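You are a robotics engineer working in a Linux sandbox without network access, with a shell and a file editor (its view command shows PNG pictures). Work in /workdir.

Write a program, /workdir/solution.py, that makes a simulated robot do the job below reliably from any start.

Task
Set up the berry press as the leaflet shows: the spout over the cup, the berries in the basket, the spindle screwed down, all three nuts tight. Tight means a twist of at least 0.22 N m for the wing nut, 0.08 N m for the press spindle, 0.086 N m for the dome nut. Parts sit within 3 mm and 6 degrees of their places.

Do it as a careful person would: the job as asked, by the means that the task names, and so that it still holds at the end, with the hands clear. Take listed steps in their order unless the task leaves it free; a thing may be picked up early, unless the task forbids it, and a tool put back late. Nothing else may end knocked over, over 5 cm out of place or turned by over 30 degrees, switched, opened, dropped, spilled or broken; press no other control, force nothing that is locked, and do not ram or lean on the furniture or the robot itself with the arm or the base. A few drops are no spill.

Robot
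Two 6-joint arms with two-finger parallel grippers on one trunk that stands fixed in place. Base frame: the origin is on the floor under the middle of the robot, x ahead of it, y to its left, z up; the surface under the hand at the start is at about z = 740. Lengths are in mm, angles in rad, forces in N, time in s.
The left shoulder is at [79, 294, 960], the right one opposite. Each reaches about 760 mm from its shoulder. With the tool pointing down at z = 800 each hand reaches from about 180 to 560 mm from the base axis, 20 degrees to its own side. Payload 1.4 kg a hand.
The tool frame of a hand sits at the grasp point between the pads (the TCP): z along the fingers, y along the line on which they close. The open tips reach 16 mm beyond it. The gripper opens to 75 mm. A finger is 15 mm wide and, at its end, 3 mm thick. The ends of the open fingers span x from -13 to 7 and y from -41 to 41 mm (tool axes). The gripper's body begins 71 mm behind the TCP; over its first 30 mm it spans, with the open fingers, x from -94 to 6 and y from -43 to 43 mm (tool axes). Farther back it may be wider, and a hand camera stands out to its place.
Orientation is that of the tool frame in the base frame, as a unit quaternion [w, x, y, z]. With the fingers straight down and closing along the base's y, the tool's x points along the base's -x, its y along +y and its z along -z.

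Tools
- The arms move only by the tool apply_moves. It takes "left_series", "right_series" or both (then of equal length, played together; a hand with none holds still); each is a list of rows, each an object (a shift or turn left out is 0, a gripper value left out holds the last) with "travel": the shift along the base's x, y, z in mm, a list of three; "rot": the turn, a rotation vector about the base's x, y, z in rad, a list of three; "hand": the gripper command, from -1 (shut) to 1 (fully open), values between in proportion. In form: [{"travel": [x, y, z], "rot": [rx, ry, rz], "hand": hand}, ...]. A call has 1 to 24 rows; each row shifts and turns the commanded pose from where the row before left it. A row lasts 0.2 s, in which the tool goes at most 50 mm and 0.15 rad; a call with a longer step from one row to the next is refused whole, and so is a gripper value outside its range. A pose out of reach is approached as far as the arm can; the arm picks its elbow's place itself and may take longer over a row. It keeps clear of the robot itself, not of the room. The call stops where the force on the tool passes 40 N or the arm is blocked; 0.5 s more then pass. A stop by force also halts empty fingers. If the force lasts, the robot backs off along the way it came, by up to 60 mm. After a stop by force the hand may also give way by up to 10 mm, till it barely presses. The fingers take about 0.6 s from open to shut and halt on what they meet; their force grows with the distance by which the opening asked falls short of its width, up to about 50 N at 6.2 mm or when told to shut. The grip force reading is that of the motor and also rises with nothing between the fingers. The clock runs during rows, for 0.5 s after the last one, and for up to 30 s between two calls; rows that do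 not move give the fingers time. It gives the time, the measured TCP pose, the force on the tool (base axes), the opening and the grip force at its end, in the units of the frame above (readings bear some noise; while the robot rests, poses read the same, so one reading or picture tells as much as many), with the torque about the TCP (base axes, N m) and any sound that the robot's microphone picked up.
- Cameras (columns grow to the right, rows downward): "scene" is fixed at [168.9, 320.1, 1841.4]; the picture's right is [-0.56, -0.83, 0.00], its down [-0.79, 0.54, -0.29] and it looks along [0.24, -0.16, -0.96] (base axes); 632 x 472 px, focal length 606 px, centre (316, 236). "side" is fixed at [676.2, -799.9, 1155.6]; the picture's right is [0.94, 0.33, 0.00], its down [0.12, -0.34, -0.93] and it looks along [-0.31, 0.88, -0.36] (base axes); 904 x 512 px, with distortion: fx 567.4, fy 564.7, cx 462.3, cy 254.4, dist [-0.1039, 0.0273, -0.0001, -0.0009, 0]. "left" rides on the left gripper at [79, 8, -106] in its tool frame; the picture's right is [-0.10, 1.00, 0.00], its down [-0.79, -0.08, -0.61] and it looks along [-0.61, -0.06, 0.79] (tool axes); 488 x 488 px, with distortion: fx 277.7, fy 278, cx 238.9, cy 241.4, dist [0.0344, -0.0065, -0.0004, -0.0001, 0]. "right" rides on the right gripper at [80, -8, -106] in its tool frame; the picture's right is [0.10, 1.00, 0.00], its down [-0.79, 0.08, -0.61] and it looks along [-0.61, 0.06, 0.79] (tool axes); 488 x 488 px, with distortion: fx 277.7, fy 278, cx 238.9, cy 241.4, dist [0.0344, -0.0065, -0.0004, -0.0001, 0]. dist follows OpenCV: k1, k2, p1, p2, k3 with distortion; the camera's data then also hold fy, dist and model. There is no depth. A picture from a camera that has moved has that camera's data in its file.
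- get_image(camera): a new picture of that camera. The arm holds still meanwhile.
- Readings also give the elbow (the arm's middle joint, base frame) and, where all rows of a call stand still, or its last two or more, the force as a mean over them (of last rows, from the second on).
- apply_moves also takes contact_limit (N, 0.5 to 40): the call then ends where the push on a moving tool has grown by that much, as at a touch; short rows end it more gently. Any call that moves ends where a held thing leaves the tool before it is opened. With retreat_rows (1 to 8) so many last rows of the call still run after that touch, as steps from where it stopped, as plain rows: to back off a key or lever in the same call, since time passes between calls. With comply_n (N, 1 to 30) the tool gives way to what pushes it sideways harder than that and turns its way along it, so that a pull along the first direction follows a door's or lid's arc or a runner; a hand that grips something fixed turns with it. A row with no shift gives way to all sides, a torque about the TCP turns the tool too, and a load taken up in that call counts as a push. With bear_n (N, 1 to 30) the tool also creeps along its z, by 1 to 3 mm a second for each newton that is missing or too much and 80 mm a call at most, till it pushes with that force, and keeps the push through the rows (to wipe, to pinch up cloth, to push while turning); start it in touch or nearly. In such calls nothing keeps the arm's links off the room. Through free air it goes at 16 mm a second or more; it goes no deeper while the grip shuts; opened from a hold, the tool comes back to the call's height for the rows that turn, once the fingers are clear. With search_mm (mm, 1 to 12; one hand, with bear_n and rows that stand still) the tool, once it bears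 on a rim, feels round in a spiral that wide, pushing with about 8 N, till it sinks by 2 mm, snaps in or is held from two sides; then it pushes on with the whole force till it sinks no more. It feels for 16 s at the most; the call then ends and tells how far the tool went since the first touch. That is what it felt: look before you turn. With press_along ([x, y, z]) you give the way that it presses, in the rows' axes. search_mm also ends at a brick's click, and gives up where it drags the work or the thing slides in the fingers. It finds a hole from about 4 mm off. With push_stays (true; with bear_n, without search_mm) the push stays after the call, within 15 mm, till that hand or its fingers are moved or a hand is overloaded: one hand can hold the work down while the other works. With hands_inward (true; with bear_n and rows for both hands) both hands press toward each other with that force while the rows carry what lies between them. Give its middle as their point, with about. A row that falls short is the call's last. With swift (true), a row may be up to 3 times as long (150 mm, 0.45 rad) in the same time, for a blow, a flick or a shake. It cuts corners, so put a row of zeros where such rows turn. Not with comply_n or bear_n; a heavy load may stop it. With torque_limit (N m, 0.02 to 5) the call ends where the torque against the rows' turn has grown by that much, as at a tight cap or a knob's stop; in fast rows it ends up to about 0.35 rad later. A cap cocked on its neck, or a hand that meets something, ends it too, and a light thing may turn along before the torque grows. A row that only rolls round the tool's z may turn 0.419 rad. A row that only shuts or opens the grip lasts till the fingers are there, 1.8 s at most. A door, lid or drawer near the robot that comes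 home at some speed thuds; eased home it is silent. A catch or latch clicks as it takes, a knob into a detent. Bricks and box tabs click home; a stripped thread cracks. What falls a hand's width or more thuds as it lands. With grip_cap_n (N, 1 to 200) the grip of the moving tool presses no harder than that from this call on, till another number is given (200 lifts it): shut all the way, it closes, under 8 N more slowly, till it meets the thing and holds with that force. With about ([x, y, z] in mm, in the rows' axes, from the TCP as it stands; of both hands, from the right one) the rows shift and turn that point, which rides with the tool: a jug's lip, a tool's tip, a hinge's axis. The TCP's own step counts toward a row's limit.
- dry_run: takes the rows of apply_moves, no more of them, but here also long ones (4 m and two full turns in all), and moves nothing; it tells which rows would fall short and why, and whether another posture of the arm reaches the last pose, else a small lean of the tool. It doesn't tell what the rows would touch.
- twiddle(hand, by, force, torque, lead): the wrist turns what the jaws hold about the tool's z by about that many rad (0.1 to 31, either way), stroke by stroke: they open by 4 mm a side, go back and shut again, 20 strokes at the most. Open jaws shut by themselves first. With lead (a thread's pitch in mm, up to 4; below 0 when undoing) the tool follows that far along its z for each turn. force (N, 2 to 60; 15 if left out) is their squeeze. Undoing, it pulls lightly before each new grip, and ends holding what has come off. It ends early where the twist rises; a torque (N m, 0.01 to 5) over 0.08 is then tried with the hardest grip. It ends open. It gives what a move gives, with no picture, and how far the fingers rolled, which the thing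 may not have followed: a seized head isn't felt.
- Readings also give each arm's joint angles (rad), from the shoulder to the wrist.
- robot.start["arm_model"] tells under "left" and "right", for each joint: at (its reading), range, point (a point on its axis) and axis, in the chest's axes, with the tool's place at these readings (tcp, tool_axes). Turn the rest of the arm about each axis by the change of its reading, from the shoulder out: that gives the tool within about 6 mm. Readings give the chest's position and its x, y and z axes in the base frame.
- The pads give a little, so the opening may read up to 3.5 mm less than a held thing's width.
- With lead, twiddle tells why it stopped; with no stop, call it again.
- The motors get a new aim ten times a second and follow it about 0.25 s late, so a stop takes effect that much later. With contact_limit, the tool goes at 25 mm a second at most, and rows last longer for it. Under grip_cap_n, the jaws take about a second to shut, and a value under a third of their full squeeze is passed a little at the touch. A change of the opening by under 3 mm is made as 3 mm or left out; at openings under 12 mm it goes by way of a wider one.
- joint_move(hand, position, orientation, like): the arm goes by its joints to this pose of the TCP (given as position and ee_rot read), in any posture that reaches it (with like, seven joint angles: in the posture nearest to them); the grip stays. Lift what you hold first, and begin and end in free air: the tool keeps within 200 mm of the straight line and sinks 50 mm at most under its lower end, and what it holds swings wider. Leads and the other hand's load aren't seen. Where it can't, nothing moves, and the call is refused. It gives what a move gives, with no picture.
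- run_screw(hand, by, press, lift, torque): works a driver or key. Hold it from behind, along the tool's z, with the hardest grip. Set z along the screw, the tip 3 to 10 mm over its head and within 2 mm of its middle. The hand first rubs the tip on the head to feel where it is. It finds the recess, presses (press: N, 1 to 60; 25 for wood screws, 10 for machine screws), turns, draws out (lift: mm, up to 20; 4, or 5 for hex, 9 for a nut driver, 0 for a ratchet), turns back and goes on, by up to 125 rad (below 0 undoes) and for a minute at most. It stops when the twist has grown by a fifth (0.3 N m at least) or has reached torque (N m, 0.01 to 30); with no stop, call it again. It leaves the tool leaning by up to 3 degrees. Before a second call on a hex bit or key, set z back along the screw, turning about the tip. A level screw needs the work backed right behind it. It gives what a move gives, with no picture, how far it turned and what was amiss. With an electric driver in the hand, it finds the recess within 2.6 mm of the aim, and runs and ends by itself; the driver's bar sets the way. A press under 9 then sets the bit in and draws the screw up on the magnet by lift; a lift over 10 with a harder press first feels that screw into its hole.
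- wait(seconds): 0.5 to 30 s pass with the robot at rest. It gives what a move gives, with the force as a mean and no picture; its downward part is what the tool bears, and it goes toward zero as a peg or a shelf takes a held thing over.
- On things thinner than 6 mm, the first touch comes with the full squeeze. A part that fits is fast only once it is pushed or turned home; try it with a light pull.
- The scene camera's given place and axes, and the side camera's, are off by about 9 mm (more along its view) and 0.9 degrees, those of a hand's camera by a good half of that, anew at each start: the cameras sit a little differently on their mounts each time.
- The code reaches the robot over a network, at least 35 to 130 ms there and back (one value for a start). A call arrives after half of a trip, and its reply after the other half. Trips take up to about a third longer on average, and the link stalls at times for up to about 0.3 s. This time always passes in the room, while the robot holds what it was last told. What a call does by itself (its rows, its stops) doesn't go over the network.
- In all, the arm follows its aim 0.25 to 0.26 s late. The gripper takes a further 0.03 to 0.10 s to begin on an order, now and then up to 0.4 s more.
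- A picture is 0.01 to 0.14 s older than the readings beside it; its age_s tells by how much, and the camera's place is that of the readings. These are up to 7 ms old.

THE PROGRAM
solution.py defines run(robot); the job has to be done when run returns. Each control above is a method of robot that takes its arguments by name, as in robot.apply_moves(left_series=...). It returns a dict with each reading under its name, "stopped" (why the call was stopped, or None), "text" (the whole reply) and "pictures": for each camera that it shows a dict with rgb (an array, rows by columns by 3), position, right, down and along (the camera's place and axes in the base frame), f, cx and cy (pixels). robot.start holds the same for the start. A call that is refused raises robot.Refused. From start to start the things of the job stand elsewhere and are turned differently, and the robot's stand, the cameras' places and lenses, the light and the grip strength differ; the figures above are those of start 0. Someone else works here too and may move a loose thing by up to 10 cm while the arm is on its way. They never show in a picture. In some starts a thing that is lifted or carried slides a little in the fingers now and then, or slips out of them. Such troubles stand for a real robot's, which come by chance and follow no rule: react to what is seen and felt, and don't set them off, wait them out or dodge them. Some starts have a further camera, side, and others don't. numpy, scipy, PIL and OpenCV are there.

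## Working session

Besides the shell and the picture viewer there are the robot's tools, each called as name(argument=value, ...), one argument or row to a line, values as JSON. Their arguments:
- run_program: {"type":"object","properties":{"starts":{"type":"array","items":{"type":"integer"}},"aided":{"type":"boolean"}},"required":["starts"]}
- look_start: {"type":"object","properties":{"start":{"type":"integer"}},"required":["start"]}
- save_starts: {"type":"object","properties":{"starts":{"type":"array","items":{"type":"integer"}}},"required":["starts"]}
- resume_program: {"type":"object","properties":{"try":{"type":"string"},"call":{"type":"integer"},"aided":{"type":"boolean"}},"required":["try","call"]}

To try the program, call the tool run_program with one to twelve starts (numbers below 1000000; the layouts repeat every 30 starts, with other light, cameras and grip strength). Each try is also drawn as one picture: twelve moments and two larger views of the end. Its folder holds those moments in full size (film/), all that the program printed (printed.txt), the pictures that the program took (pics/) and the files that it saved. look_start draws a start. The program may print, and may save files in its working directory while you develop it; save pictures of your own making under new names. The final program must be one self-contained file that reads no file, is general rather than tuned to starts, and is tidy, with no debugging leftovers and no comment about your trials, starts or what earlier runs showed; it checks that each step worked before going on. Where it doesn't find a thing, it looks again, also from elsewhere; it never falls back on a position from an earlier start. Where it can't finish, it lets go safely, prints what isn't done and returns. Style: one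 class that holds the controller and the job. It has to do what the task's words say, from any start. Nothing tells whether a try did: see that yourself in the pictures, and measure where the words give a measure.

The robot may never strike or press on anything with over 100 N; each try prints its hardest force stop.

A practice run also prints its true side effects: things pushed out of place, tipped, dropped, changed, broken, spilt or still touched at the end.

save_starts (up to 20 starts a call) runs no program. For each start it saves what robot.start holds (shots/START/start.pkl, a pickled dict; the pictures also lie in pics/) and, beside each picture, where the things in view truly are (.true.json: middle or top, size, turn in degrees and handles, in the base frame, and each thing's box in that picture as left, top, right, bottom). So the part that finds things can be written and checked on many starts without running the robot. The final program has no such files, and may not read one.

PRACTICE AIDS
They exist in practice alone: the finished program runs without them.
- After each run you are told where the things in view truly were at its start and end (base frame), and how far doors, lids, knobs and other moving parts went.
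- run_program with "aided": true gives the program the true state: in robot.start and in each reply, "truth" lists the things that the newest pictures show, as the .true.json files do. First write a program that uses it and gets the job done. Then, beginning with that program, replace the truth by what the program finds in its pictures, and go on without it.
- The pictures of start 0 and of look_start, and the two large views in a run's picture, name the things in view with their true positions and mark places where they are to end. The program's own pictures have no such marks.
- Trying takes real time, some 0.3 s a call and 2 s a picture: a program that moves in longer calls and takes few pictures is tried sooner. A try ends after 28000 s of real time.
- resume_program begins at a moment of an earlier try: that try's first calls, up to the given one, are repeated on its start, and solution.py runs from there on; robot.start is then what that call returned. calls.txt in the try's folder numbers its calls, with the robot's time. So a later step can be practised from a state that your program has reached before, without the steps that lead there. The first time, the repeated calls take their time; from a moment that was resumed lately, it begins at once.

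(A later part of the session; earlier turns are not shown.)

```bash
cd /workdir && cat src/p0*.py src/p1*.py src/p2*.py
```

```text
"""Sets up the berry press as its leaflet shows.

Every part is found by fitting its known edges to the pictures. The same fits calibrate the
hand cameras and the arms' joint readings, and steer each part onto its seat. The frame is
drawn within reach first, and parts that no hand can take straight to it are handed on by
way of the table. Lengths are in mm, angles in rad; poses are 4 x 4 matrices.
"""
from collections import namedtuple
from copy import copy
from itertools import product

import cv2
import numpy as np
from numpy.linalg import inv, norm
from scipy.spatial import ConvexHull

PI = np.pi
DEG = PI / 180
UP = np.array([0.0, 0.0, 1.0])
DOWN = np.diag([-1.0, 1.0, -1.0])
TABLE = 740.0
TABLE_HALF = np.array([320.0, 600.0])
STAND = np.array([163.0, 432.0, 848.0])
WOOD = (0.235, -0.41)


# ---------------------------------------------------------------- poses

def rot_x(a):
    c, s = np.cos(a), np.sin(a)
    return np.array([[1, 0, 0], [0, c, -s], [0, s, c]])


def rot_y(a):
    c, s = np.cos(a), np.sin(a)
    return np.array([[c, 0, s], [0, 1, 0], [-s, 0, c]])


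def rot_z(a):
    c, s = np.cos(a), np.sin(a)
    return np.array([[c, -s, 0], [s, c, 0], [0, 0, 1]])


def rot_exp(vector):
    return cv2.Rodrigues(np.array(vector, float))[0]


def rot_log(R):
    v = np.array([R[2, 1] - R[1, 2], R[0, 2] - R[2, 0], R[1, 0] - R[0, 1]]) / 2
    s, c = norm(v), (np.trace(R) - 1) / 2
    if s < 1e-6:
        return v if c > 0 else cv2.Rodrigues(np.ascontiguousarray(R))[0].ravel()
    return v * np.arctan2(s, c) / s


def rot_nearest(M):
    u, _, v = np.linalg.svd(M)
    return u @ v


def pose(R=None, p=(0, 0, 0)):
    T = np.eye(4)
    if R is not None:
        T[:3, :3] = R
    T[:3, 3] = p
    return T


def flat(x, y, yaw=0.0, z=TABLE):
    """The pose of something that stands upright."""
    return pose(rot_z(yaw), (x, y, z))


def apply(T, points):
    return np.asarray(points, float) @ T[:3, :3].T + T[:3, 3]


def shifted(T, d):
    T = T.copy()
    T[..., :3, 3] += d
    return T


def nudged(T, x):
    """T shifted by x[:3] and turned by x[3:] about its own origin, along the outer axes."""
    return pose(rot_exp(x[3:]) @ T[:3, :3], T[:3, 3] + x[:3])


def offset(T, T0):
    """The x for which nudged(T0, x) is T."""
    return np.concatenate([T[:3, 3] - T0[:3, 3], rot_log(T[:3, :3] @ T0[:3, :3].T)])


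def turned(T, centre, vector):
    R = rot_exp(vector)
    return pose(R @ T[:3, :3], centre + R @ (T[:3, 3] - centre))


def unit(v):
    return v / max(norm(v), 1e-9)


def wrap(a, period=2 * PI):
    return (a + period / 2) % period - period / 2


def yaw_of(T):
    return np.arctan2(T[1, 0], T[0, 0])


def lean_of(T):
    return np.arccos(np.clip(T[2, 2], -1, 1))


def aim(heading, tilt=0.0, roll=0.0):
    """A tool that points down, leans its tips toward the heading and rolls about itself."""
    return rot_z(heading) @ rot_y(-tilt) @ rot_z(roll) @ DOWN


# ---------------------------------------------------------------- solids with visible edges

class Lathe:
    """A solid of revolution. Its profile is a list of (r, z, weight of the circle there)."""

    def __init__(self, profile, T=None, outline=1.0, step=2.0):
        self.profile = np.array(profile, float)
        self.T = pose() if T is None else T
        self.back = inv(self.T)
        self.outline, self.step = outline, step
        self.circles = [np.zeros((0, 7))]
        for r, z, weight in self.profile:
            if r > 0 and weight > 0:
                n = int(np.clip(2 * PI * r / step, 16, 90))
                c, s = np.cos(np.arange(n) * 2 * PI / n), np.sin(np.arange(n) * 2 * PI / n)
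                self.circles.append(np.stack([r * c, r * s, z + 0 * c, -s, c, 0 * c, weight + 0 * c], 1))

    def edges(self, eye):
        """Rows of point, tangent and weight along the circles and the outline."""
        e = apply(self.back, eye)
        rows = list(self.circles)
        for (r0, z0, _), (r1, z1, _) in zip(self.profile, self.profile[1:]):
            if z1 - z0 > 0.9 and self.outline:
                c = (r0 + (r1 - r0) * (e[2] - z0) / (z1 - z0)) / (np.hypot(e[0], e[1]) + 1e-9)
                for side in (1, -1) if abs(c) < 1 else ():
                    u = rot_z(np.arctan2(e[1], e[0]) + side * np.arccos(c))[:, 0]
                    rows.append(line(u * r0 + z0 * UP, u * r1 + z1 * UP, self.outline, self.step))
        rows = np.vstack(rows)
        return np.hstack([apply(self.T, rows[:, :3]), rows[:, 3:6] @ self.T[:3, :3].T, rows[:, 6:]])

    def hides(self, points, eye):
        points = apply(self.back, points)
        rays = apply(self.back, eye) - points
        length = norm(rays, axis=1)
        (x, y, z), (dx, dy, dz) = points.T, rays.T / length
        hit = np.zeros(len(points), bool)
        with np.errstate(all="ignore"):
            for (r0, z0, _), (r1, z1, _) in zip(self.profile, self.profile[1:]):
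                if z0 == z1:
                    t = (z0 - z) / dz
                    r = np.hypot(x + t * dx, y + t * dy)
                    hit |= (t > 0.3) & (t < length) & ((r - r0) * (r - r1) <= 0)
                    continue
                k = (r1 - r0) / (z1 - z0)
                r, dr = r0 + k * (z - z0), k * dz
                a, b = dx * dx + dy * dy - dr * dr, x * dx + y * dy - r * dr
                root = np.sqrt(b * b - a * (x * x + y * y - r * r))
                for t in ((-b - root) / a, (-b + root) / a):
                    h = z + t * dz
                    hit |= (t > 0.3) & (t < length) & ((h - z0) * (h - z1) <= 0)
        return hit

    def distance(self, points):
        x, y, z = apply(self.back, points).T
        spans = np.diff(self.profile[:, :2], axis=0)
        d = np.stack([np.hypot(x, y), z], 1)[:, None] - self.profile[:-1, :2]
        along = np.clip((d * spans).sum(2) / (spans ** 2).sum(1), 0, 1)
        return norm(d - along[..., None] * spans, axis=2).min(1, initial=1e3)


class Hull:
    """A convex solid, with the rows of its visible edges."""

    def __init__(self, corners, lines=()):
        self.faces = np.unique(ConvexHull(np.array(corners, float)).equations.round(7), axis=0)
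        self.rows = np.vstack([np.zeros((0, 7)), *lines])

    def edges(self, eye):
        return self.rows

    def hides(self, points, eye):
        rays = eye - points
        length = norm(rays, axis=1)
        slope = rays / length[:, None] @ self.faces[:, :3].T + 1e-12
        t = (-0.02 - points @ self.faces[:, :3].T - self.faces[:, 3]) / slope
        leave = np.minimum(np.where(slope > 0, t, 1e9).min(1), length)
        return leave - np.maximum(np.where(slope < 0, t, 0).max(1), 0) > 0.2

    def distance(self, points):
        return (points @ self.faces[:, :3].T + self.faces[:, 3]).max(1)


def line(a, b, weight, step, trim=0.0):
    u, length = unit(b - a), norm(b - a) - 2 * trim
    n = int(length / step + 1.4)
    points = a + (trim + (np.arange(n)[:, None] + 0.5) * length / n) * u
    return np.hstack([points, np.tile([*u, weight], (n, 1))])


def prism(polygon, z0, z1, weights, T=None, step=2.0, trim=0.0):
    """weights: of the lower, the upper and the upright edges."""
    low, high = (apply(pose() if T is None else T, [(x, y, z) for x, y in polygon]) for z in (z0, z1))
    pairs = (zip(low, np.roll(low, 1, 0)), zip(high, np.roll(high, 1, 0)), zip(low, high))
    lines = [line(a, b, w, step, trim) for w, group in zip(weights, pairs) if w for a, b in group]
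    return Hull(np.vstack([low, high]), lines)


def box(x0, x1, y0, y1):
    return [(x0, y0), (x1, y0), (x1, y1), (x0, y1)]


def hidden(solids, points, eye):
    hit = np.zeros(len(points), bool)
    for solid in solids:
        hit |= solid.hides(points, eye)
    return hit


def planar(numbers):
    """Complex numbers as points of the plane."""
    return np.stack([numbers.real, numbers.imag], -1)


def outside(corners, points):
    """How far points of the plane lie outside the convex outline with these corners."""
    sides = ConvexHull(corners).equations
    return (points @ sides[:, :2].T + sides[:, 2]).max(-1)

# ---------------------------------------------------------------- the parts and the fingers
# Each part has its origin at the middle of its underside. The frame's origin lies under the
# press axis, with the posts along x and the cup toward -y.

POST_X, POST_TOP, SHOULDER, PLATTER, RING_Y = 80.0, 180.6, 152.7, 52.3, -92.8
BASE_PLATE = [(-104.5, 59.7), (-104.5, -60), (-40, -127.5), (40, -127.5), (104.5, -60), (104.5, 59.7)]

SOLIDS = {
    "frame": [
        prism(BASE_PLATE, 3.5, 12, (0.3, 1, 0), step=4, trim=12),
        Lathe([(22.6, 15.5, 0.5), (22.6, 12, 0.3)], pose(p=(0, RING_Y, 0)), 0, 3),
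        Lathe([(25, 12, 0), (25, 45.4, 0), (56.7, 45.4, 0.5), (56.7, PLATTER, 1), (0, PLATTER, 0)], outline=0),
        *[Lathe([(11, 12, 0), (11, 20.6, 0.5), (6.9, 25.4, 0.3), (6.9, SHOULDER, 1), (3.9, SHOULDER, 0.3),
                 (3.9, POST_TOP, 1), (0, POST_TOP, 0)], pose(p=(x, 0, 0)), step=2.5) for x in (-POST_X, POST_X)]],
    "cup": [Lathe([(0, 0, 0), (20.7, 0, 0.5), (22.5, 30.5, 0), (23.9, 31.5, 0.7), (23.9, 33, 0.7),
                   (21.5, 33.1, 1), (18.5, 3, 0.3), (0, 3, 0)])],
    "pan": [
        Lathe([(0, 0, 0), (49.3, 0, 0.5), (50, 20, 1), (46.9, 20, 1), (46.9, 4.2, 0.5), (3.7, 4.2, 0.5),
               (3.7, 11, 1), (0, 11, 0)], step=2.5),
        prism(box(-7.7, 7.7, -81.5, -50), 2, 12, (0.5, 1, 0), step=1.5)],
    "disc": [Lathe([(5.3, 0, 0.3), (26.5, 0, 0.6), (26.5, 9.2, 1), (5.3, 9.2, 1.5), (5.3, 0, 0)])],
    "basket": [Lathe([(27.1, 0, 0.3), (30, 0, 0.6), (30, 67, 1), (27.1, 67, 1), (27.1, 0, 0)])],
    "berries": [Lathe([(0, 0, 0), (19, 0, 0.7), (23, 9, 0), (23, 24, 0), (20, 37, 0.3), (0, 41, 0)])],
    "plate": [Lathe([(0, 0, 0), (26.5, 0, 0.5), (26.5, 9, 1), (10, 9.9, 0.6), (10, 32, 1), (0, 32, 0)])],
    "yoke": [
        prism(box(-93.7, 93.7, -11.9, 11.9), 0, 15.5, (0.7, 1, 0.5), step=2.5, trim=1),
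        Lathe([(11.9, 15.5, 0.6), (11.9, 20.2, 1), (7.4, 20.2, 1), (7.4, 15.5, 0)], step=1.5),
        *[Lathe([(4.7, 15.6, 1.5)], pose(p=(x, 0, 0))) for x in (-POST_X, POST_X)]],
    "wing": [
        Lathe([(0, 0, 0), (9, 0, 0.7), (9.2, 10.3, 1), (4.4, 10.3, 1), (4.4, 2, 0), (0, 2, 0)], step=1.5),
        *[prism([(8 * s, 2.4), (18.2 * s, 7.6), (20.6 * s, 18.8), (13.5 * s, 21.3), (8.3 * s, 11)], -2, 2,
                (1, 1, 1), pose(rot_x(PI / 2)), 1.5) for s in (-1, 1)]],
    "spindle": [Lathe([(0, 0, 0), (5.3, 0, 1), (6.8, 1.5, 0), (6.8, 44.2, 0.3), (13.1, 44.2, 1), (13.1, 56.1, 1),
                       (3.8, 56.1, 0.3), (3.8, 74, 1), (0, 74, 0)], step=1.5)],
    "handle": [
        Lathe([(4.4, 0, 0.5), (13.9, 0, 1), (13.9, 10, 0.6), (4.4, 10, 1), (4.4, 0, 0)], step=1.5),
        *[Lathe([(3.8, 13, 0), (3.85, 27.1, 0), (5.1, 30.1, 0), (5.1, 36.6, 0), (2.7, 38.5, 0.7), (0, 39, 0)],
                pose(rot_z(k * PI / 2) @ rot_y(PI / 2), (0, 0, 5.2)), step=1.5) for k in range(4)]],
    "dome": [Lathe([(0, 0, 0), (9.5, 0, 1), (9.5, 7.9, 0.5), (9.05, 8.9, 0), (9.05, 12, 0.3), (6.9, 16, 0.3),
                    (4.6, 19.1, 0.3), (0, 19.1, 0)], step=1.2)],
    "leaflet": [prism([(-96, 0), (97, 0), (60, 265), (50, 265)], -210, 210, (1, 1, 1), pose(rot_z(PI / 2) @ rot_x(PI / 2)), 12)],
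    "holder": [Lathe([(0, 0, 0), (28, 0, 0.6), (28, 25.8, 1), (7.8, 25.8, 1), (7.8, 4, 0.2), (0, 4, 0)])],
}

# How much brighter, redder and bluer than the table each kind of thing is on the whole, as logarithms.
STEEL, BRASS = (0, -0.12, 0.22), (-0.43, 0.135, -0.4)
TINTS = {"frame": (-0.66, 0.52, 0.16), "cup": (-0.1, -0.12, 0.25), "pan": STEEL, "disc": (-0.14, 0.07, -0.11),
         "basket": (-0.17, -0.03, 0.08), "berries": (-0.52, 0.43, 0.38), "plate": STEEL, "yoke": (-0.79, 0.56, 0.05),
         "wing": BRASS, "spindle": (-0.12, -0.06, 0.14), "handle": (-0.77, -0.04, 0.14), "dome": BRASS,
         "leaflet": (0.22, -0.04, 0.24), "holder": (-0.9, 0.25, 0.08)}

# Sections of a finger in the tool frame: z and thickness at its front, x, y and z of its back edge.
FINGER = [(15, 2.95, 5.1, 0.06, 15), (8, 4.27, -3.5, 0.04, 14.42), (-2, 6.0, -10.56, 0.15, 7.37),
          (-12, 7.85, -16.35, 0.19, 1.09), (-28, 14.51, -24.57, 0.78, -7.79),
          (-44, 21.21, -32.81, 1.35, -16.75), (-56, 26.01, -40.34, 1.82, -25.32)]
RAIL = Hull([(x, y, z) for x in (-94, 9) for y in (-110, 110) for z in (-100, -55)])


def finger_solids(gap, pad=0.0):
    """Both fingers at this opening; with pad, widened by that much to mask what lies near them."""
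    solids = []
    for s in (-1, 1):
        cuts = [np.array([(7.09, s * (gap / 2 + thick + pad), z + pad), (xb, s * (gap / 2 + yb - pad), zb + pad),
                          (7.09, s * (gap / 2 + 0.39 - 0.06 * z - pad), z + pad)]) for z, thick, xb, yb, zb in FINGER]
        if pad:
            cuts.append(cuts[-1] + [(0, 0, -2), (-30, 0, -32), (0, 0, -2)])
            solids += [Hull(np.vstack(cuts[:4])), Hull(np.vstack(cuts[3:]))]
            continue
        for a, b in zip(cuts, cuts[1:]):
            lines = [line(p, q, w, 1.5) for p, q, w in zip(a, b, (1, 1, 0.3))]
            solids.append(Hull(np.vstack([a, b]), lines + [line(a[0], a[2], 3, 1.5)] * (a is cuts[0])))
    return solids


def pinch(point, heading, tilt, depth):
    """The tool's pose that has the middle of the pads at point, and the tips depth below it."""
    R = aim(0, tilt)
    ahead, _, height = R @ np.transpose([(7.1, 0, -20), (7.1, 0, 15.3), (-3.5, 0, 14.4), (-11, 0, 7), (-11, 0, -20)])
    tip = height.argmin()
    level = height[tip] + depth
    middle = np.mean([np.interp(level, height[tip::way], ahead[tip::way]) for way in (1, -1)])
    return pose(rot_z(heading), point) @ pose(R, (-middle, 0, -level))


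class Grip:
    """A way to pinch a part as it lies on the table.

    The pads go to one of the points, at one of the headings and tilts (in degrees), and the tips reach
    depth below it; grounded tips then rest on something. The hand comes in open by width + spare.
    """

    def __init__(self, points, headings, depth, width, spare=22, squeeze=200, grounded=True,
                 tilts=(-25, -12, 0, 15, 25, 35, 42, 48, 52)):
        self.width, self.spare, self.squeeze, self.grounded = width, spare, squeeze, grounded
        self.height, self.open = points[0][2], min(width + spare, 75)
        self.pinches = np.array([pinch(point, np.arctan2(point[1], point[0]) * (width == 3) + heading * DEG, tilt * DEG, depth)
                                 for point in points for heading in headings for tilt in tilts])
        self.grasps = None

    def fits(self, gap):
        """Whether the fingers, shut to this opening, have the part between them."""
        return max(self.width - 5, 0.8) < gap < self.width + 4


FAR = dict(grounded=False, tilts=(25, 40, 48, 53, 57, 60))
RIM = [48.5 * rot_z(a * DEG)[:, 0] + 14 * UP for a in range(-45, 226, 15)]
COLLAR = 12.5

# For each part: how many turns leave it alike, its weight, the grip that sets it in its place,
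# and shallow or askew grips that only serve to bring it nearer.
HANDLING = {
    "cup": (24, 0.5, Grip([(0, 0, 22)], [0], 13, 44, 20, 25, False)),
    "pan": (1, 2.1, Grip(RIM, [-90, 90], 7.5, 3, grounded=False)),
    "disc": (24, 0.2, Grip([(0, 0, 5.5)], [0], 5.5, 53, 20)),
    "basket": (24, 1.5, Grip([(0, 0, 50)], [0], 13, 60, 15, 25, False)),
    "berries": (24, 0.4, Grip([(0, 0, 29)], [0], 6, 46, 24, 5, False)),
    "plate": (24, 0.7, Grip([(0, 0, 21)], [0], 11.5, 20, 18), Grip([(0, 0, 27)], [0], 7, 20, **FAR)),
    "yoke": (2, 4.6, Grip([(x, 0, 9) for x in (0, -30, 30, -60, 60, -84, 84)], [0], 9, 24),
             Grip([(0, 0, 18.5)], range(45, 136, 9), 3, 24, 14, tilts=FAR["tilts"])),
    "wing": (2, 0.2, Grip([(0, 0, 5.5)], [0], 5.5, 18.4), Grip([(0, 0, 5.5)], [-36, -18, 18, 36], 5.5, 18.4, 26),
             Grip([(-16.5, 0, 16)], range(-30, 31, 10), 4, 4, **FAR)),
    "spindle": (24, 1.0, Grip([(COLLAR, 0, 12)], [0, 180], 12, 26, tilts=(-36, -25, -12, 0, 15, 30, 42, 48, 52)),
                Grip([(COLLAR, 0, 12)], [-22, 22, 158, 202], 12, 26, 28),
                Grip([(COLLAR - 1.3, 0, 23)], [*range(-120, -59, 10), *range(60, 121, 10)], 3, 12, **FAR)),
    "handle": (4, 0.5, Grip([(0, 0, 5.5)], [45], 5.5, 27.8, 18)),
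    "dome": (24, 0.2, Grip([(0, 0, 6)], [0], 6, 19)),
}

# The leaflet's steps: the part that each one sits on and its place from there, the heights above
# that place at which it enters and at which it is let go, and how far it may lie aside.
Step = namedtuple("Step", "on place entry release play")
STEPS = {
    "cup": Step(None, (0, RING_Y, 12), 3.5, 0, 1.5),
    "pan": Step(None, (0, 0, PLATTER), 6.3, 0, 1.5),
    "disc": Step("pan", (0, 0, 4), 6.8, 0, 1.5),
    "basket": Step("disc", (0, 0, 0), 9.2, 0, 1.5),
    "berries": Step("basket", (0, 0, 9.2), 58, 37, 5),
    "plate": Step("basket", (0, 0, 50.5), 16.5, 0, 1.5),
    "yoke": Step(None, (0, 0, SHOULDER), POST_TOP - SHOULDER, 0, 1.5),
    "wing 1": Step(None, (-POST_X, 0, SHOULDER + 15.5), 12.4, 7.8, 1.5),
    "wing 2": Step(None, (POST_X, 0, SHOULDER + 15.5), 12.4, 7.8, 1.5),
    "spindle": Step("yoke", (0, 0, -12), 32.2, 24.3, 1.5),
    "handle": Step("spindle", (0, 0, 56.1), 17.9, 0, 1.5),
    "dome": Step("spindle", (0, 0, 66.9), 7.1, 7.1, 1.5),
}

# A thread's pitch, the twist that makes it tight, the height on the part at which the fingers
# turn it, and the opening at which they go round it.
Thread = namedtuple("Thread", "pitch tight grip open")
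THREADS = {"wing": Thread(1.25, 0.22, 7, 50), "spindle": Thread(6.0, 0.08, 48, 40), "dome": Thread(1.25, 0.086, 6, 33)}
RESTS = {"spindle": pose(rot_y(81.6 * DEG), (-37, 0, 6.5))}


class Part:
    """A thing on the table. It lies at spot (x, y, yaw), sits at seat in the frame, or is in a hand."""

    def __init__(self, name, slot):
        self.name, self.kind, self.slot = name, name.split()[0], slot
        self.solids, self.rest = SOLIDS[self.kind], RESTS.get(self.kind, pose())
        self.step, self.enough = STEPS.get(name), {"berries": 0.2, "spindle": 0.25}.get(name, 0.33)
        self.spot = self.seat = None
        self.points = np.vstack([solid.edges(np.array([900.0, 300, 0]))[:, :3] for solid in self.solids])
        self.cloud = self.points[::len(self.points) // 90 + 1]
        self.size = norm(self.points, axis=1).max()
        self.top = apply(self.rest, self.points)[:, 2].max()
        self.radius = norm(apply(self.rest, self.points)[:, :2], axis=1).max()
        self.tint = np.array(TINTS[self.kind])
        self.turns, self.weight, *self.grips = HANDLING.get(self.kind, (24 if name == "holder" else 1, 0))
        self.grip = self.grips[0] if self.grips else None
        self.yaws = 1 if self.kind in RESTS else self.turns
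        for grip in self.grips:
            n = self.turns if grip is self.grip else self.yaws
            grip.grasps = np.array([pose(rot_z(2 * PI * k / n)) for k in range(n)]) @ (inv(self.rest) @ grip.pinches)[:, None]

    def footprint(self, T):
        """Evenly spaced points round the outline that the part has from above at the pose T."""
        corners = cv2.convexHull(apply(T, self.points)[:, :2].astype(np.float32))[:, 0] @ (1, 1j)
        corners = np.append(corners, corners[0])
        marks = np.append(0, np.cumsum(np.abs(np.diff(corners))))
        return planar(np.interp(np.linspace(0, marks[-1], int(marks[-1] / 25) + 9)[1:], marks, corners))

    def lift(self, grip):
        """How far above its hold the hand hovers on the table."""
        return max(45.0, self.top - grip.height + 35)cat: 'src/p0*.py': No such file or directory
```

```bash
cd /workdir && cat src/p3*.py src/p4*.py
```

```text
# ---------------------------------------------------------------- pictures

class View:
    """A picture with the pose of its camera, and the means to fit known solids to it."""

    def __init__(self, picture, T=None):
        axes = np.stack([picture["right"], picture["down"], picture["along"]], 1)
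        self.T = pose(rot_nearest(axes), picture["position"]) if T is None else T
        self.focal = np.array([picture["f"], picture.get("fy", picture["f"])])
        self.centre = np.array([picture["cx"], picture["cy"]])
        self.dist = np.array(picture.get("dist", np.zeros(5)), float)
        self.rgb = np.asarray(picture["rgb"])
        self.smooth = cv2.GaussianBlur(self.rgb.astype(np.float32), (0, 0), 0.6)
        self.blockers = []
        self.strengths = None

    def coarser(self, factor):
        """The same view with pixels that are this many times as large."""
        view = copy(self)
        view.smooth = cv2.resize(self.smooth, None, fx=1 / factor, fy=1 / factor, interpolation=cv2.INTER_AREA)
        view.focal, view.centre, view.strengths = self.focal / factor, (self.centre + 0.5) / factor - 0.5, None
        return view

    def project(self, points):
        local = (np.asarray(points, float) - self.T[:3, 3]) @ self.T[:3, :3]
        depth = np.maximum(local[..., 2], 1e-3)
        x, y = local[..., 0] / depth, local[..., 1] / depth
        r = np.minimum(x * x + y * y, 3)
        k1, k2, p1, p2, k3 = self.dist
        g = 1 + r * (k1 + r * (k2 + r * k3))
        u, v = x * g + 2 * p1 * x * y + p2 * (r + 2 * x * x), y * g + p1 * (r + 2 * y * y) + 2 * p2 * x * y
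        return np.stack([u, v], -1) * self.focal + self.centre

    def inside(self, pixels, margin=3):
        return ((pixels > margin) & (pixels < np.array(self.smooth.shape[1::-1]) - 1 - margin)).all(-1)

    def tints(self, points):
        """Brightness, redness and blueness, as logarithms, toward a grid of points; NaN beyond the picture."""
        pixels = self.project(points).astype(np.float32)
        red, green, blue = np.moveaxis(np.log(cv2.remap(self.smooth, pixels, None, cv2.INTER_LINEAR) + 10), -1, 0)
        return np.where(self.inside(pixels)[..., None], np.stack([green, red - green, blue - green], -1), np.nan)

    def behind(self, things, points):
        """Which of the points are hidden by any of the things, given as (solids, pose)."""
        hit = np.zeros(points.shape[:-1], bool)
        for solids, T in things:
            back = inv(T)
            hit[~hit] = hidden(solids, apply(back, points[~hit]), apply(back, self.T[:3, 3]))
        return hit

    def samples(self, solids, T, others=()):
        """The visible edge points of solids at T: points, pixels, normals in the picture, weights."""
        eye = self.T[:3, 3]
        local_eye = apply(inv(T), eye)
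        rows = np.vstack([solid.edges(local_eye) for solid in solids])
        points = apply(T, rows[:, :3])
        pixels = self.project(points)
        seen = self.inside(pixels) & ((points - eye) @ self.T[:3, 2] > 15)
        seen[seen] = ~self.behind([(solids, T), *self.blockers, *others], points[seen])
        rows, pixels = rows[seen], pixels[seen]
        tangent = self.project(apply(T, rows[:, :3] + 0.2 * rows[:, 3:6])) - pixels
        length = norm(tangent, axis=1) + 1e-9
        normals = np.stack([tangent[:, 1], -tangent[:, 0]], 1) / length[:, None]
        return points[seen], pixels, normals, rows[:, 6] * np.minimum(5 * length, 1)

    def nearest_edges(self, pixels, normals, spread):
        """For each pixel, how far along its normal the likeliest edge lies, and how clear it is."""
        reach = np.ceil(2.2 * spread)
        steps = np.arange(-reach - 0.5, reach + 0.6, 0.5)
        colour = 0
        for aside in (-1.2, 0, 1.2):
            grid = pixels[:, None] + steps[:, None] * normals[:, None] + aside * (normals[:, None, ::-1] * (-1, 1))
            colour = colour + cv2.remap(self.smooth, grid.astype(np.float32), None, cv2.INTER_LINEAR,
                                        borderMode=cv2.BORDER_REPLICATE) / 3
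        slope = (colour[:, 2:] - colour[:, :-2]) / (colour.mean(1, keepdims=True) + 15)
        grey = slope.mean(2, keepdims=True)
        g = np.sqrt(grey[..., 0] ** 2 + 3 * ((slope - grey) ** 2).sum(2))
        left, mid, right, steps = g[:, :-2], g[:, 1:-1], g[:, 2:], steps[2:-2]
        peak = mid * ((mid >= left) & (mid > right))
        best = np.arange(len(g)), (peak / (peak + 0.12) * np.exp(-0.5 * (steps / spread) ** 2)).argmax(1)
        bend = np.minimum(left[best] - 2 * mid[best] + right[best], -1e-6)
        distance = steps[best[1]] + 0.25 * np.clip((left[best] - right[best]) / bend, -1, 1)
        return distance, peak[best] ** 2 / (peak[best] ** 2 + 0.07 ** 2)

    def fit(self, solids, T, mean, covariance, others=(), spreads=(3, 2, 1.5, 1.2, 1, 1)):
        """Refines the pose T, given the covariance of its offset from mean.

        Returns the pose, the covariance that is left, and the share of the visible edges that was
        found. Edges may all seem a little too far out or in, which is allowed for as a seventh unknown.
        """
        prior = np.zeros((7, 7))
        prior[:6, :6], prior[6, 6] = inv(covariance), 1 / 0.15 ** 2
        for spread in spreads:
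            points, pixels, normals, weights = self.samples(solids, T, others)
            if len(points) < 12:
                return T, covariance, 0.0
            distance, clear = self.nearest_edges(pixels, normals, spread)
            G = np.stack([((self.project(points + 0.01 * e) - pixels) * normals).sum(1) * 100 for e in np.eye(3)], 1)
            outward = pixels - pixels.mean(0)
            swell = (outward * normals).sum(1) / norm(outward, axis=1).mean()
            J = np.column_stack([G, np.cross(points - T[:3, 3], G), swell])
            x, x0 = np.zeros(7), np.append(offset(T, mean), 0)
            for _ in range(5):
                trust = weights * clear / (1 + (2 * (distance - J @ x) / spread) ** 2) ** 1.5 / spread ** 2
                left = inv(J.T * trust @ J + prior)
                x = left @ (J.T * trust @ distance - prior @ x0)
            T = nudged(T, x[:6])
        found = weights * clear * np.exp(-0.5 * ((distance - J @ x) / 0.8) ** 2)
        return T, left[:6, :6], found.sum() / weights.sum()

    def edge_strengths(self):
        """How clear an edge lies at each pixel, for each of twelve directions of its normal."""
        if self.strengths is None:
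            image = cv2.GaussianBlur(self.smooth, (0, 0), 0.5)
            level = cv2.GaussianBlur(image, (0, 0), 3) + 15
            slopes = [cv2.Sobel(image, cv2.CV_32F, dx, 1 - dx, scale=1 / 8) / level for dx in (1, 0)]
            greys = [s.mean(2, keepdims=True) for s in slopes]
            gx, gy = (np.concatenate([g, 1.73 * (s - g)], 2) for s, g in zip(slopes, greys))
            xx, yy, xy = (gx * gx).sum(2), (gy * gy).sum(2), (gx * gy).sum(2)
            turns = [(float(np.cos(a)), float(np.sin(a))) for a in np.arange(12) * PI / 12]
            across = [np.sqrt(np.maximum(c * c * xx + s * s * yy + 2 * c * s * xy, 0)) for c, s in turns]
            clean = [np.maximum(across[k] - 1.5 * across[k - 6], 0) for k in range(12)]
            self.strengths = np.stack([cv2.GaussianBlur(g / (g + 0.04), (0, 0), 1.0) for g in clean])
        return self.strengths

    def search(self, solids, poses, shifts, others=(), most=160):
        """The best of the shifts for each of the poses, as (score, pose), the best first."""
        strengths, found = self.edge_strengths(), []
        for T in poses:
            points, _, normals, weights = self.samples(solids, T, others)
            if len(points) < 12:
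                continue
            some = np.linspace(0, len(points) - 1, min(most, len(points))).astype(int)
            bins = np.rint(np.arctan2(normals[some, 1], normals[some, 0]) * 12 / PI).astype(int) % 12
            pixels = np.rint(self.project(points[some] + shifts[:, None])).astype(int)
            u, v = (np.clip(pixels[..., i], 0, strengths.shape[2 - i] - 1) for i in (0, 1))
            scores = strengths[bins, v, u] @ weights[some] / (weights[some].sum() + 5)
            found.append((scores.max(), shifted(T, shifts[scores.argmax()])))
        return sorted(found, key=lambda item: -item[0])

    def judge(self, part, T, others):
        """How well the colours in and round a part's outline fit it at the pose T."""
        eye, corners = self.T[:3, 3], apply(T, part.points)
        shadow = eye + (corners - eye) * ((eye[2] - TABLE) / np.maximum(eye[2] - corners[:, 2:], 0.4 * (eye[2] - TABLE)))
        low, high = shadow.min(0)[:2], shadow.max(0)[:2]
        step = max(1.0, (high - low).max() / 70)
        grid = grid_of(flat(*(low + high) / 2, z=TABLE - 1), *(high - low) / 2 + 30 * step, step)
        tints = self.tints(grid)
        inside, clear = self.behind([(part.solids, T)], grid), np.isfinite(tints[..., 0])
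        near = cv2.distanceTransform(np.uint8(~inside), cv2.DIST_L2, 3) * step < 8 + 0.1 * part.radius + 6
        clear[near] &= ~self.behind([*self.blockers, *others], grid[near])
        body, rim = inside & clear, near & ~inside & clear
        if body.sum() < 20 or rim.sum() < 20:
            return None
        contrast = contrasts(tints)
        alike = likeness(contrast, part.tint)
        stray = norm((contrast[body].mean(0) - part.tint) / ((0.13, 0.022, 0.03) + (0, 0.12, 0.17) * np.abs(part.tint)))
        return stray, alike[body].mean(), alike[rim].sum() / body.sum(), woodiness(contrast[rim], 0, 0.08).mean(), body.sum() / inside.sum()


def disc_of_shifts(radius, step, heights=(0,)):
    ticks = np.arange(-(radius // step), radius // step + 1) * step
    return np.array([(x, y, z) for x in ticks for y in ticks for z in heights if np.hypot(x, y) <= radius], float)


def grid_of(T, half_x, half_y, step):
    """Points on the x-y plane of the pose T, rows along x and columns along y."""
    x, y = np.meshgrid(np.arange(-half_x, half_x + 1, step), np.arange(-half_y, half_y + 1, step), indexing="ij")
    return apply(T, np.stack([x, y, 0 * x], -1))


def wood_tint(tints):
    """The table's redness and blueness in this light, from tints that mostly show it."""
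    tint = np.array(WOOD)
    for spread in (0.12, 0.07, 0.05, 0.05):
        weights = woodiness(tints, tint, spread)
        tint = (np.nansum(tints[..., 1:] * weights[..., None], (0, 1)) + WOOD) / (weights.sum() + 1)
    return tint


def woodiness(tints, tint, spread=0.05):
    """How much each of the tints is like the table's, from 0 to 1."""
    return np.nan_to_num(np.exp(-0.5 * (((tints[..., 1:] - tint) / (0.7 * spread, spread)) ** 2).sum(-1)))


def contrasts(tints):
    """A grid of tints less those of the bare table round each."""
    weights = woodiness(tints, wood_tint(tints))[..., None] + 1e-9
    sums = np.dstack([np.nan_to_num(tints) * weights, weights])
    sums = cv2.resize(cv2.GaussianBlur(sums[::2, ::2], (0, 0), 6), sums.shape[1::-1]) + 0.01 * sums.sum((0, 1)) / weights.sum()
    return tints - sums[..., :3] / sums[..., 3:]


def likeness(contrast, tint):
    """How likely each contrast is to come from a thing of this tint, rather than from the table or something else."""
    spread, grain = (0.35, 0.045, 0.06) + (0, 0.35, 0.4) * np.abs(tint), np.array([0.15, 0.025, 0.035])
    own = np.exp(-0.5 * (((contrast - tint) / spread) ** 2).sum(-1))
    table = np.exp(-0.5 * ((contrast / grain) ** 2).sum(-1)) * (spread / grain).prod()
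    return np.nan_to_num(own / (own + table + 0.03))


def find_table(view, step=6):
    """The spot of the table top, with its x pointing away from the robot, from its colour and its edges."""
    tint = wood_tint(view.tints(grid_of(flat(520, 0), 160, 350, step)))
    rows, columns = (2 * TABLE_HALF / step).astype(int)
    best = (-np.inf,)
    for yaw in np.arange(-75, 75, 1.0) * DEG:
        grid = grid_of(flat(0, 0, yaw) @ pose(p=(550, 0, 0)), 600, 1000, step)
        tints = view.tints(grid)
        votes = np.where(np.isnan(tints[..., 0]), 0, np.minimum(woodiness(tints, tint), 0.4) - 0.1)
        score = cv2.blur(votes, (columns, rows), borderType=cv2.BORDER_CONSTANT)
        for axis, length, apart in ((0, (columns, 2), rows), (1, (2, rows), columns)):
            slope = np.nan_to_num(norm(np.gradient(tints * (1, 2, 2), axis=axis), axis=2))
            edge = cv2.blur(np.minimum(slope, 0.15), length, borderType=cv2.BORDER_CONSTANT)
            score += 0.25 * (np.roll(edge, apart // 2, axis) + np.roll(edge, -apart // 2, axis))
        best = max(best, (score.max(), *grid.reshape(-1, 3)[score.argmax(), :2], yaw))
    return np.array(best[1:])


# ---------------------------------------------------------------- an arm

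JOINT_LOW = np.array([-2.58, -1.53, 0.33, -1.535, 0.04, -2.059])
JOINT_HIGH = np.array([3.01, 2.05, 2.9, 1.535, 3.1, 2.059])
WRIST_TO_TCP = np.array([-44.0, 0.0, -166.3])
UPPER_ARM, FOREARM = 264.0, np.array([245.0, 0.0, 60.0])
STIFFNESS = np.array([80.0, 80.0, 80.0, 10.0, 10.0, 10.0]) * 1000
FRICTION = np.array([4.2, 6.5, 7.5, 6.8, 7, 6.2]) / 1000
PLAY = np.array([0.1, 0.1, 0.15, 0.2, 0.2, 0.2]) * DEG
ERROR_MEAN = np.array([0, 0, 0, 0, 0, 0, 0.6, 0, 0, 0]) * DEG
ERROR_SPREAD = np.array([1.5, 1.0, 1.0, 1.8, 2.5, 3.0, 0.4, 0.4, 0.4, 0.3]) * DEG
BODY = np.array([(-44, 0, -125, 37), (-44, 0, -166, 38), (50, 0, -118, 10), (20, 0, -122, 10),
                 *[(x, y, z, 10) for x, z in ((87, -114), (72, -119)) for y in (-12, 12)],
                 *[(x, y, -86, 15) for x in (-80, -56, -32, -8) for y in (-29, 0, 29)]], float)
FINGER_BALLS = np.array([(x, r - 0.3, z, r)
                         for z, r in ((13, 2.4), (7, 2.7), (0, 3.2), (-8, 4), (-17, 5), (-28, 7.5), (-42, 10.5), (-60, 13))
                         for x in np.linspace(7 - r, 1.4 * r - 3.5 - 0.95 * (14.5 - z), 2 if z > 10 else 4)])


def hand_balls(gap):
    """Balls (x, y, z, r) in the tool frame that cover the gripper, its camera and its fingers."""
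    finger = FINGER_BALLS + (0, gap / 2, 0, 0)
    return np.vstack([BODY, finger, finger * (1, -1, 1, 1)])


def moved_balls(T, balls):
    return np.column_stack([apply(T, balls[:, :3]), balls[:, 3]])


class Arm:
    """What is known of one arm: its kinematics, the errors of its readings, its camera and its load.

    A "reading" is a set of joint angles as the motors count them; a pose is where the tool truly is.
    """

    def __init__(self, name, slot):
        self.name, self.slot = name, slot
        s = self.side = 1 if name == "left" else -1
        self.base = np.array([60.0, 300.0 * s, 960.0])
        axes = [(-0.0975 * s, 0.9952, 0), (-0.7869, -0.0771 * s, -0.6123), (-0.6094, -0.0597 * s, 0.7906)]
        self.mount = pose(rot_nearest(np.transpose(axes)), (79.6, 7.9 * s, -106.5))
        self.errors = ERROR_MEAN.copy()
        self.views = self.lookouts()
        self.q = self.command = None
        self.gap, self.calls = 75.0, 0
        self.load = self.load_pose = self.load_guess = self.grip = None

    def chain(self, q):
        """The tool's pose by the readings, and balls that cover the arm."""
        R = rot_z(-self.side * q[0])
        shoulder = self.base + 20 * R[:, 0]
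        elbow = shoulder + R @ rot_y(q[1])[:, 2] * UPPER_ARM
        wrist = elbow + R @ rot_y(q[1] + q[2] - PI / 2) @ FOREARM
        R = R @ rot_y(q[1] + q[2] + q[3] - PI)
        knuckle = wrist - 74 * R[:, 2]
        centres = [*np.linspace(shoulder, elbow, 6)[2:], *np.linspace(elbow, wrist, 6)[1:], knuckle + 45 * R[:, 0]]
        R = R @ rot_x(self.side * (q[4] - PI / 2)) @ rot_z(self.side * q[5])
        return pose(R @ DOWN, knuckle + R @ WRIST_TO_TCP), np.column_stack([centres, np.full(10, 42.0)])

    def forward(self, q):
        return self.chain(q)[0]

    def inverse(self, T):
        """The readings for one or many tool poses. Out of reach, the elbow's lies beyond its limit."""
        R = T[..., :3, :3] * (-1, 1, -1)
        x, y, z = np.moveaxis(T[..., :3, 3] - R @ WRIST_TO_TCP - self.base, -1, 0)
        heading = np.arctan2(y, x)
        c, s = np.cos(heading)[..., None], np.sin(heading)[..., None]
        ahead, aside = c * R[..., 0, :] + s * R[..., 1, :], c * R[..., 1, :] - s * R[..., 0, :]
        pitch = np.arctan2(ahead[..., 2], R[..., 2, 2])
        swing, roll = np.arcsin(np.clip(-aside[..., 2], -1, 1)), np.arctan2(aside[..., 0], aside[..., 1])
        r, z, length = np.hypot(x, y) - 20 + 74 * np.sin(pitch), z + 74 * np.cos(pitch), norm(FOREARM)
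        bend = np.arccos(np.clip((r * r + z * z - UPPER_ARM ** 2 - length ** 2) / (2 * UPPER_ARM * length), -1, 1))
        q2 = np.arctan2(r, z) - np.arctan2(length * np.sin(bend), UPPER_ARM + length * np.cos(bend))
        q3 = bend + np.arctan2(FOREARM[2], FOREARM[0])
        side = self.side
        return np.stack([-side * heading, q2, q3, pitch - q2 - q3 + PI, PI / 2 + side * swing, side * roll], -1)

    @staticmethod
    def levers(q):
        """How much gravity bends each of the four middle joints."""
        elbow, hand = np.sin(q[..., 1] + q[..., 2] - 0.24), np.sin(q[..., 1] + q[..., 2] + q[..., 3])
        return np.stack([0.65 * np.sin(q[..., 1]) + 0.45 * elbow + 0.15 * hand, elbow + 0.35 * hand, hand,
                         np.cos(q[..., 4])], -1)

    def friction(self, q):
        """How far each moving joint trails its command."""
        return FRICTION + (0, 0.008 * abs(self.levers(q)[0]), 0, 0, 0, 0)

    def error(self, q):
        """True minus read joint angles: fixed offsets, and sag."""
        error = np.zeros_like(q) + self.errors[:6]
        error[..., 1:5] += self.errors[6:] * self.levers(q)
        return error

    def tool(self, q=None):
        q = self.q if q is None else q
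        return self.forward(q + self.error(q))

    def solve(self, T):
        """The readings at which the tool truly has the pose T."""
        q = self.inverse(T)
        return q - self.error(q - self.error(q))

    def slack(self, T):
        """How far the joint nearest to its limit is from it, with the tool at T."""
        q = self.solve(T)
        slack = np.minimum(q - JOINT_LOW, JOINT_HIGH - q).min(-1)
        return np.where(self.inverse(T)[..., 2] < 0.3, -1, slack)

    def lookouts(self):
        """A coarse grid of the tool's poses from which its camera may look at the table."""
        poses = np.array([pose(aim((bearing + turn) * DEG, lean * DEG), self.base + rot_z(bearing * DEG) @ (reach, 0, z))
                          for bearing in np.arange(-60, 91, 15) * self.side for reach in range(190, 560, 60) for z in (-120, -50, 25, 90)
                          for lean in (-25, -10, 5, 20, 35) for turn in (-40, 0, 40)])
        return poses[self.slack(poses) > 0.15]

    def bearing(self, p):
        return np.arctan2(p[1] - self.base[1], p[0] - self.base[0])

    def distance(self, p):
        return np.hypot(p[0] - self.base[0], p[1] - self.base[1])

    def jacobian(self, q, point=None):
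        """Shift and turn, for each joint, of the tool or of a point that rides with it."""
        T = self.forward(q)
        J = np.stack([offset(self.forward(q + 1e-5 * e), T) * 1e5 for e in np.eye(6)], 1)
        if point is not None:
            J[:3] += np.cross(J[3:].T, point - T[:3, 3]).T
        return J

    def push(self, q, force):
        """How far the commands have to lead the joints for the tool to push with this force."""
        return self.jacobian(q)[:3].T @ force / STIFFNESS if np.any(force) else 0
```

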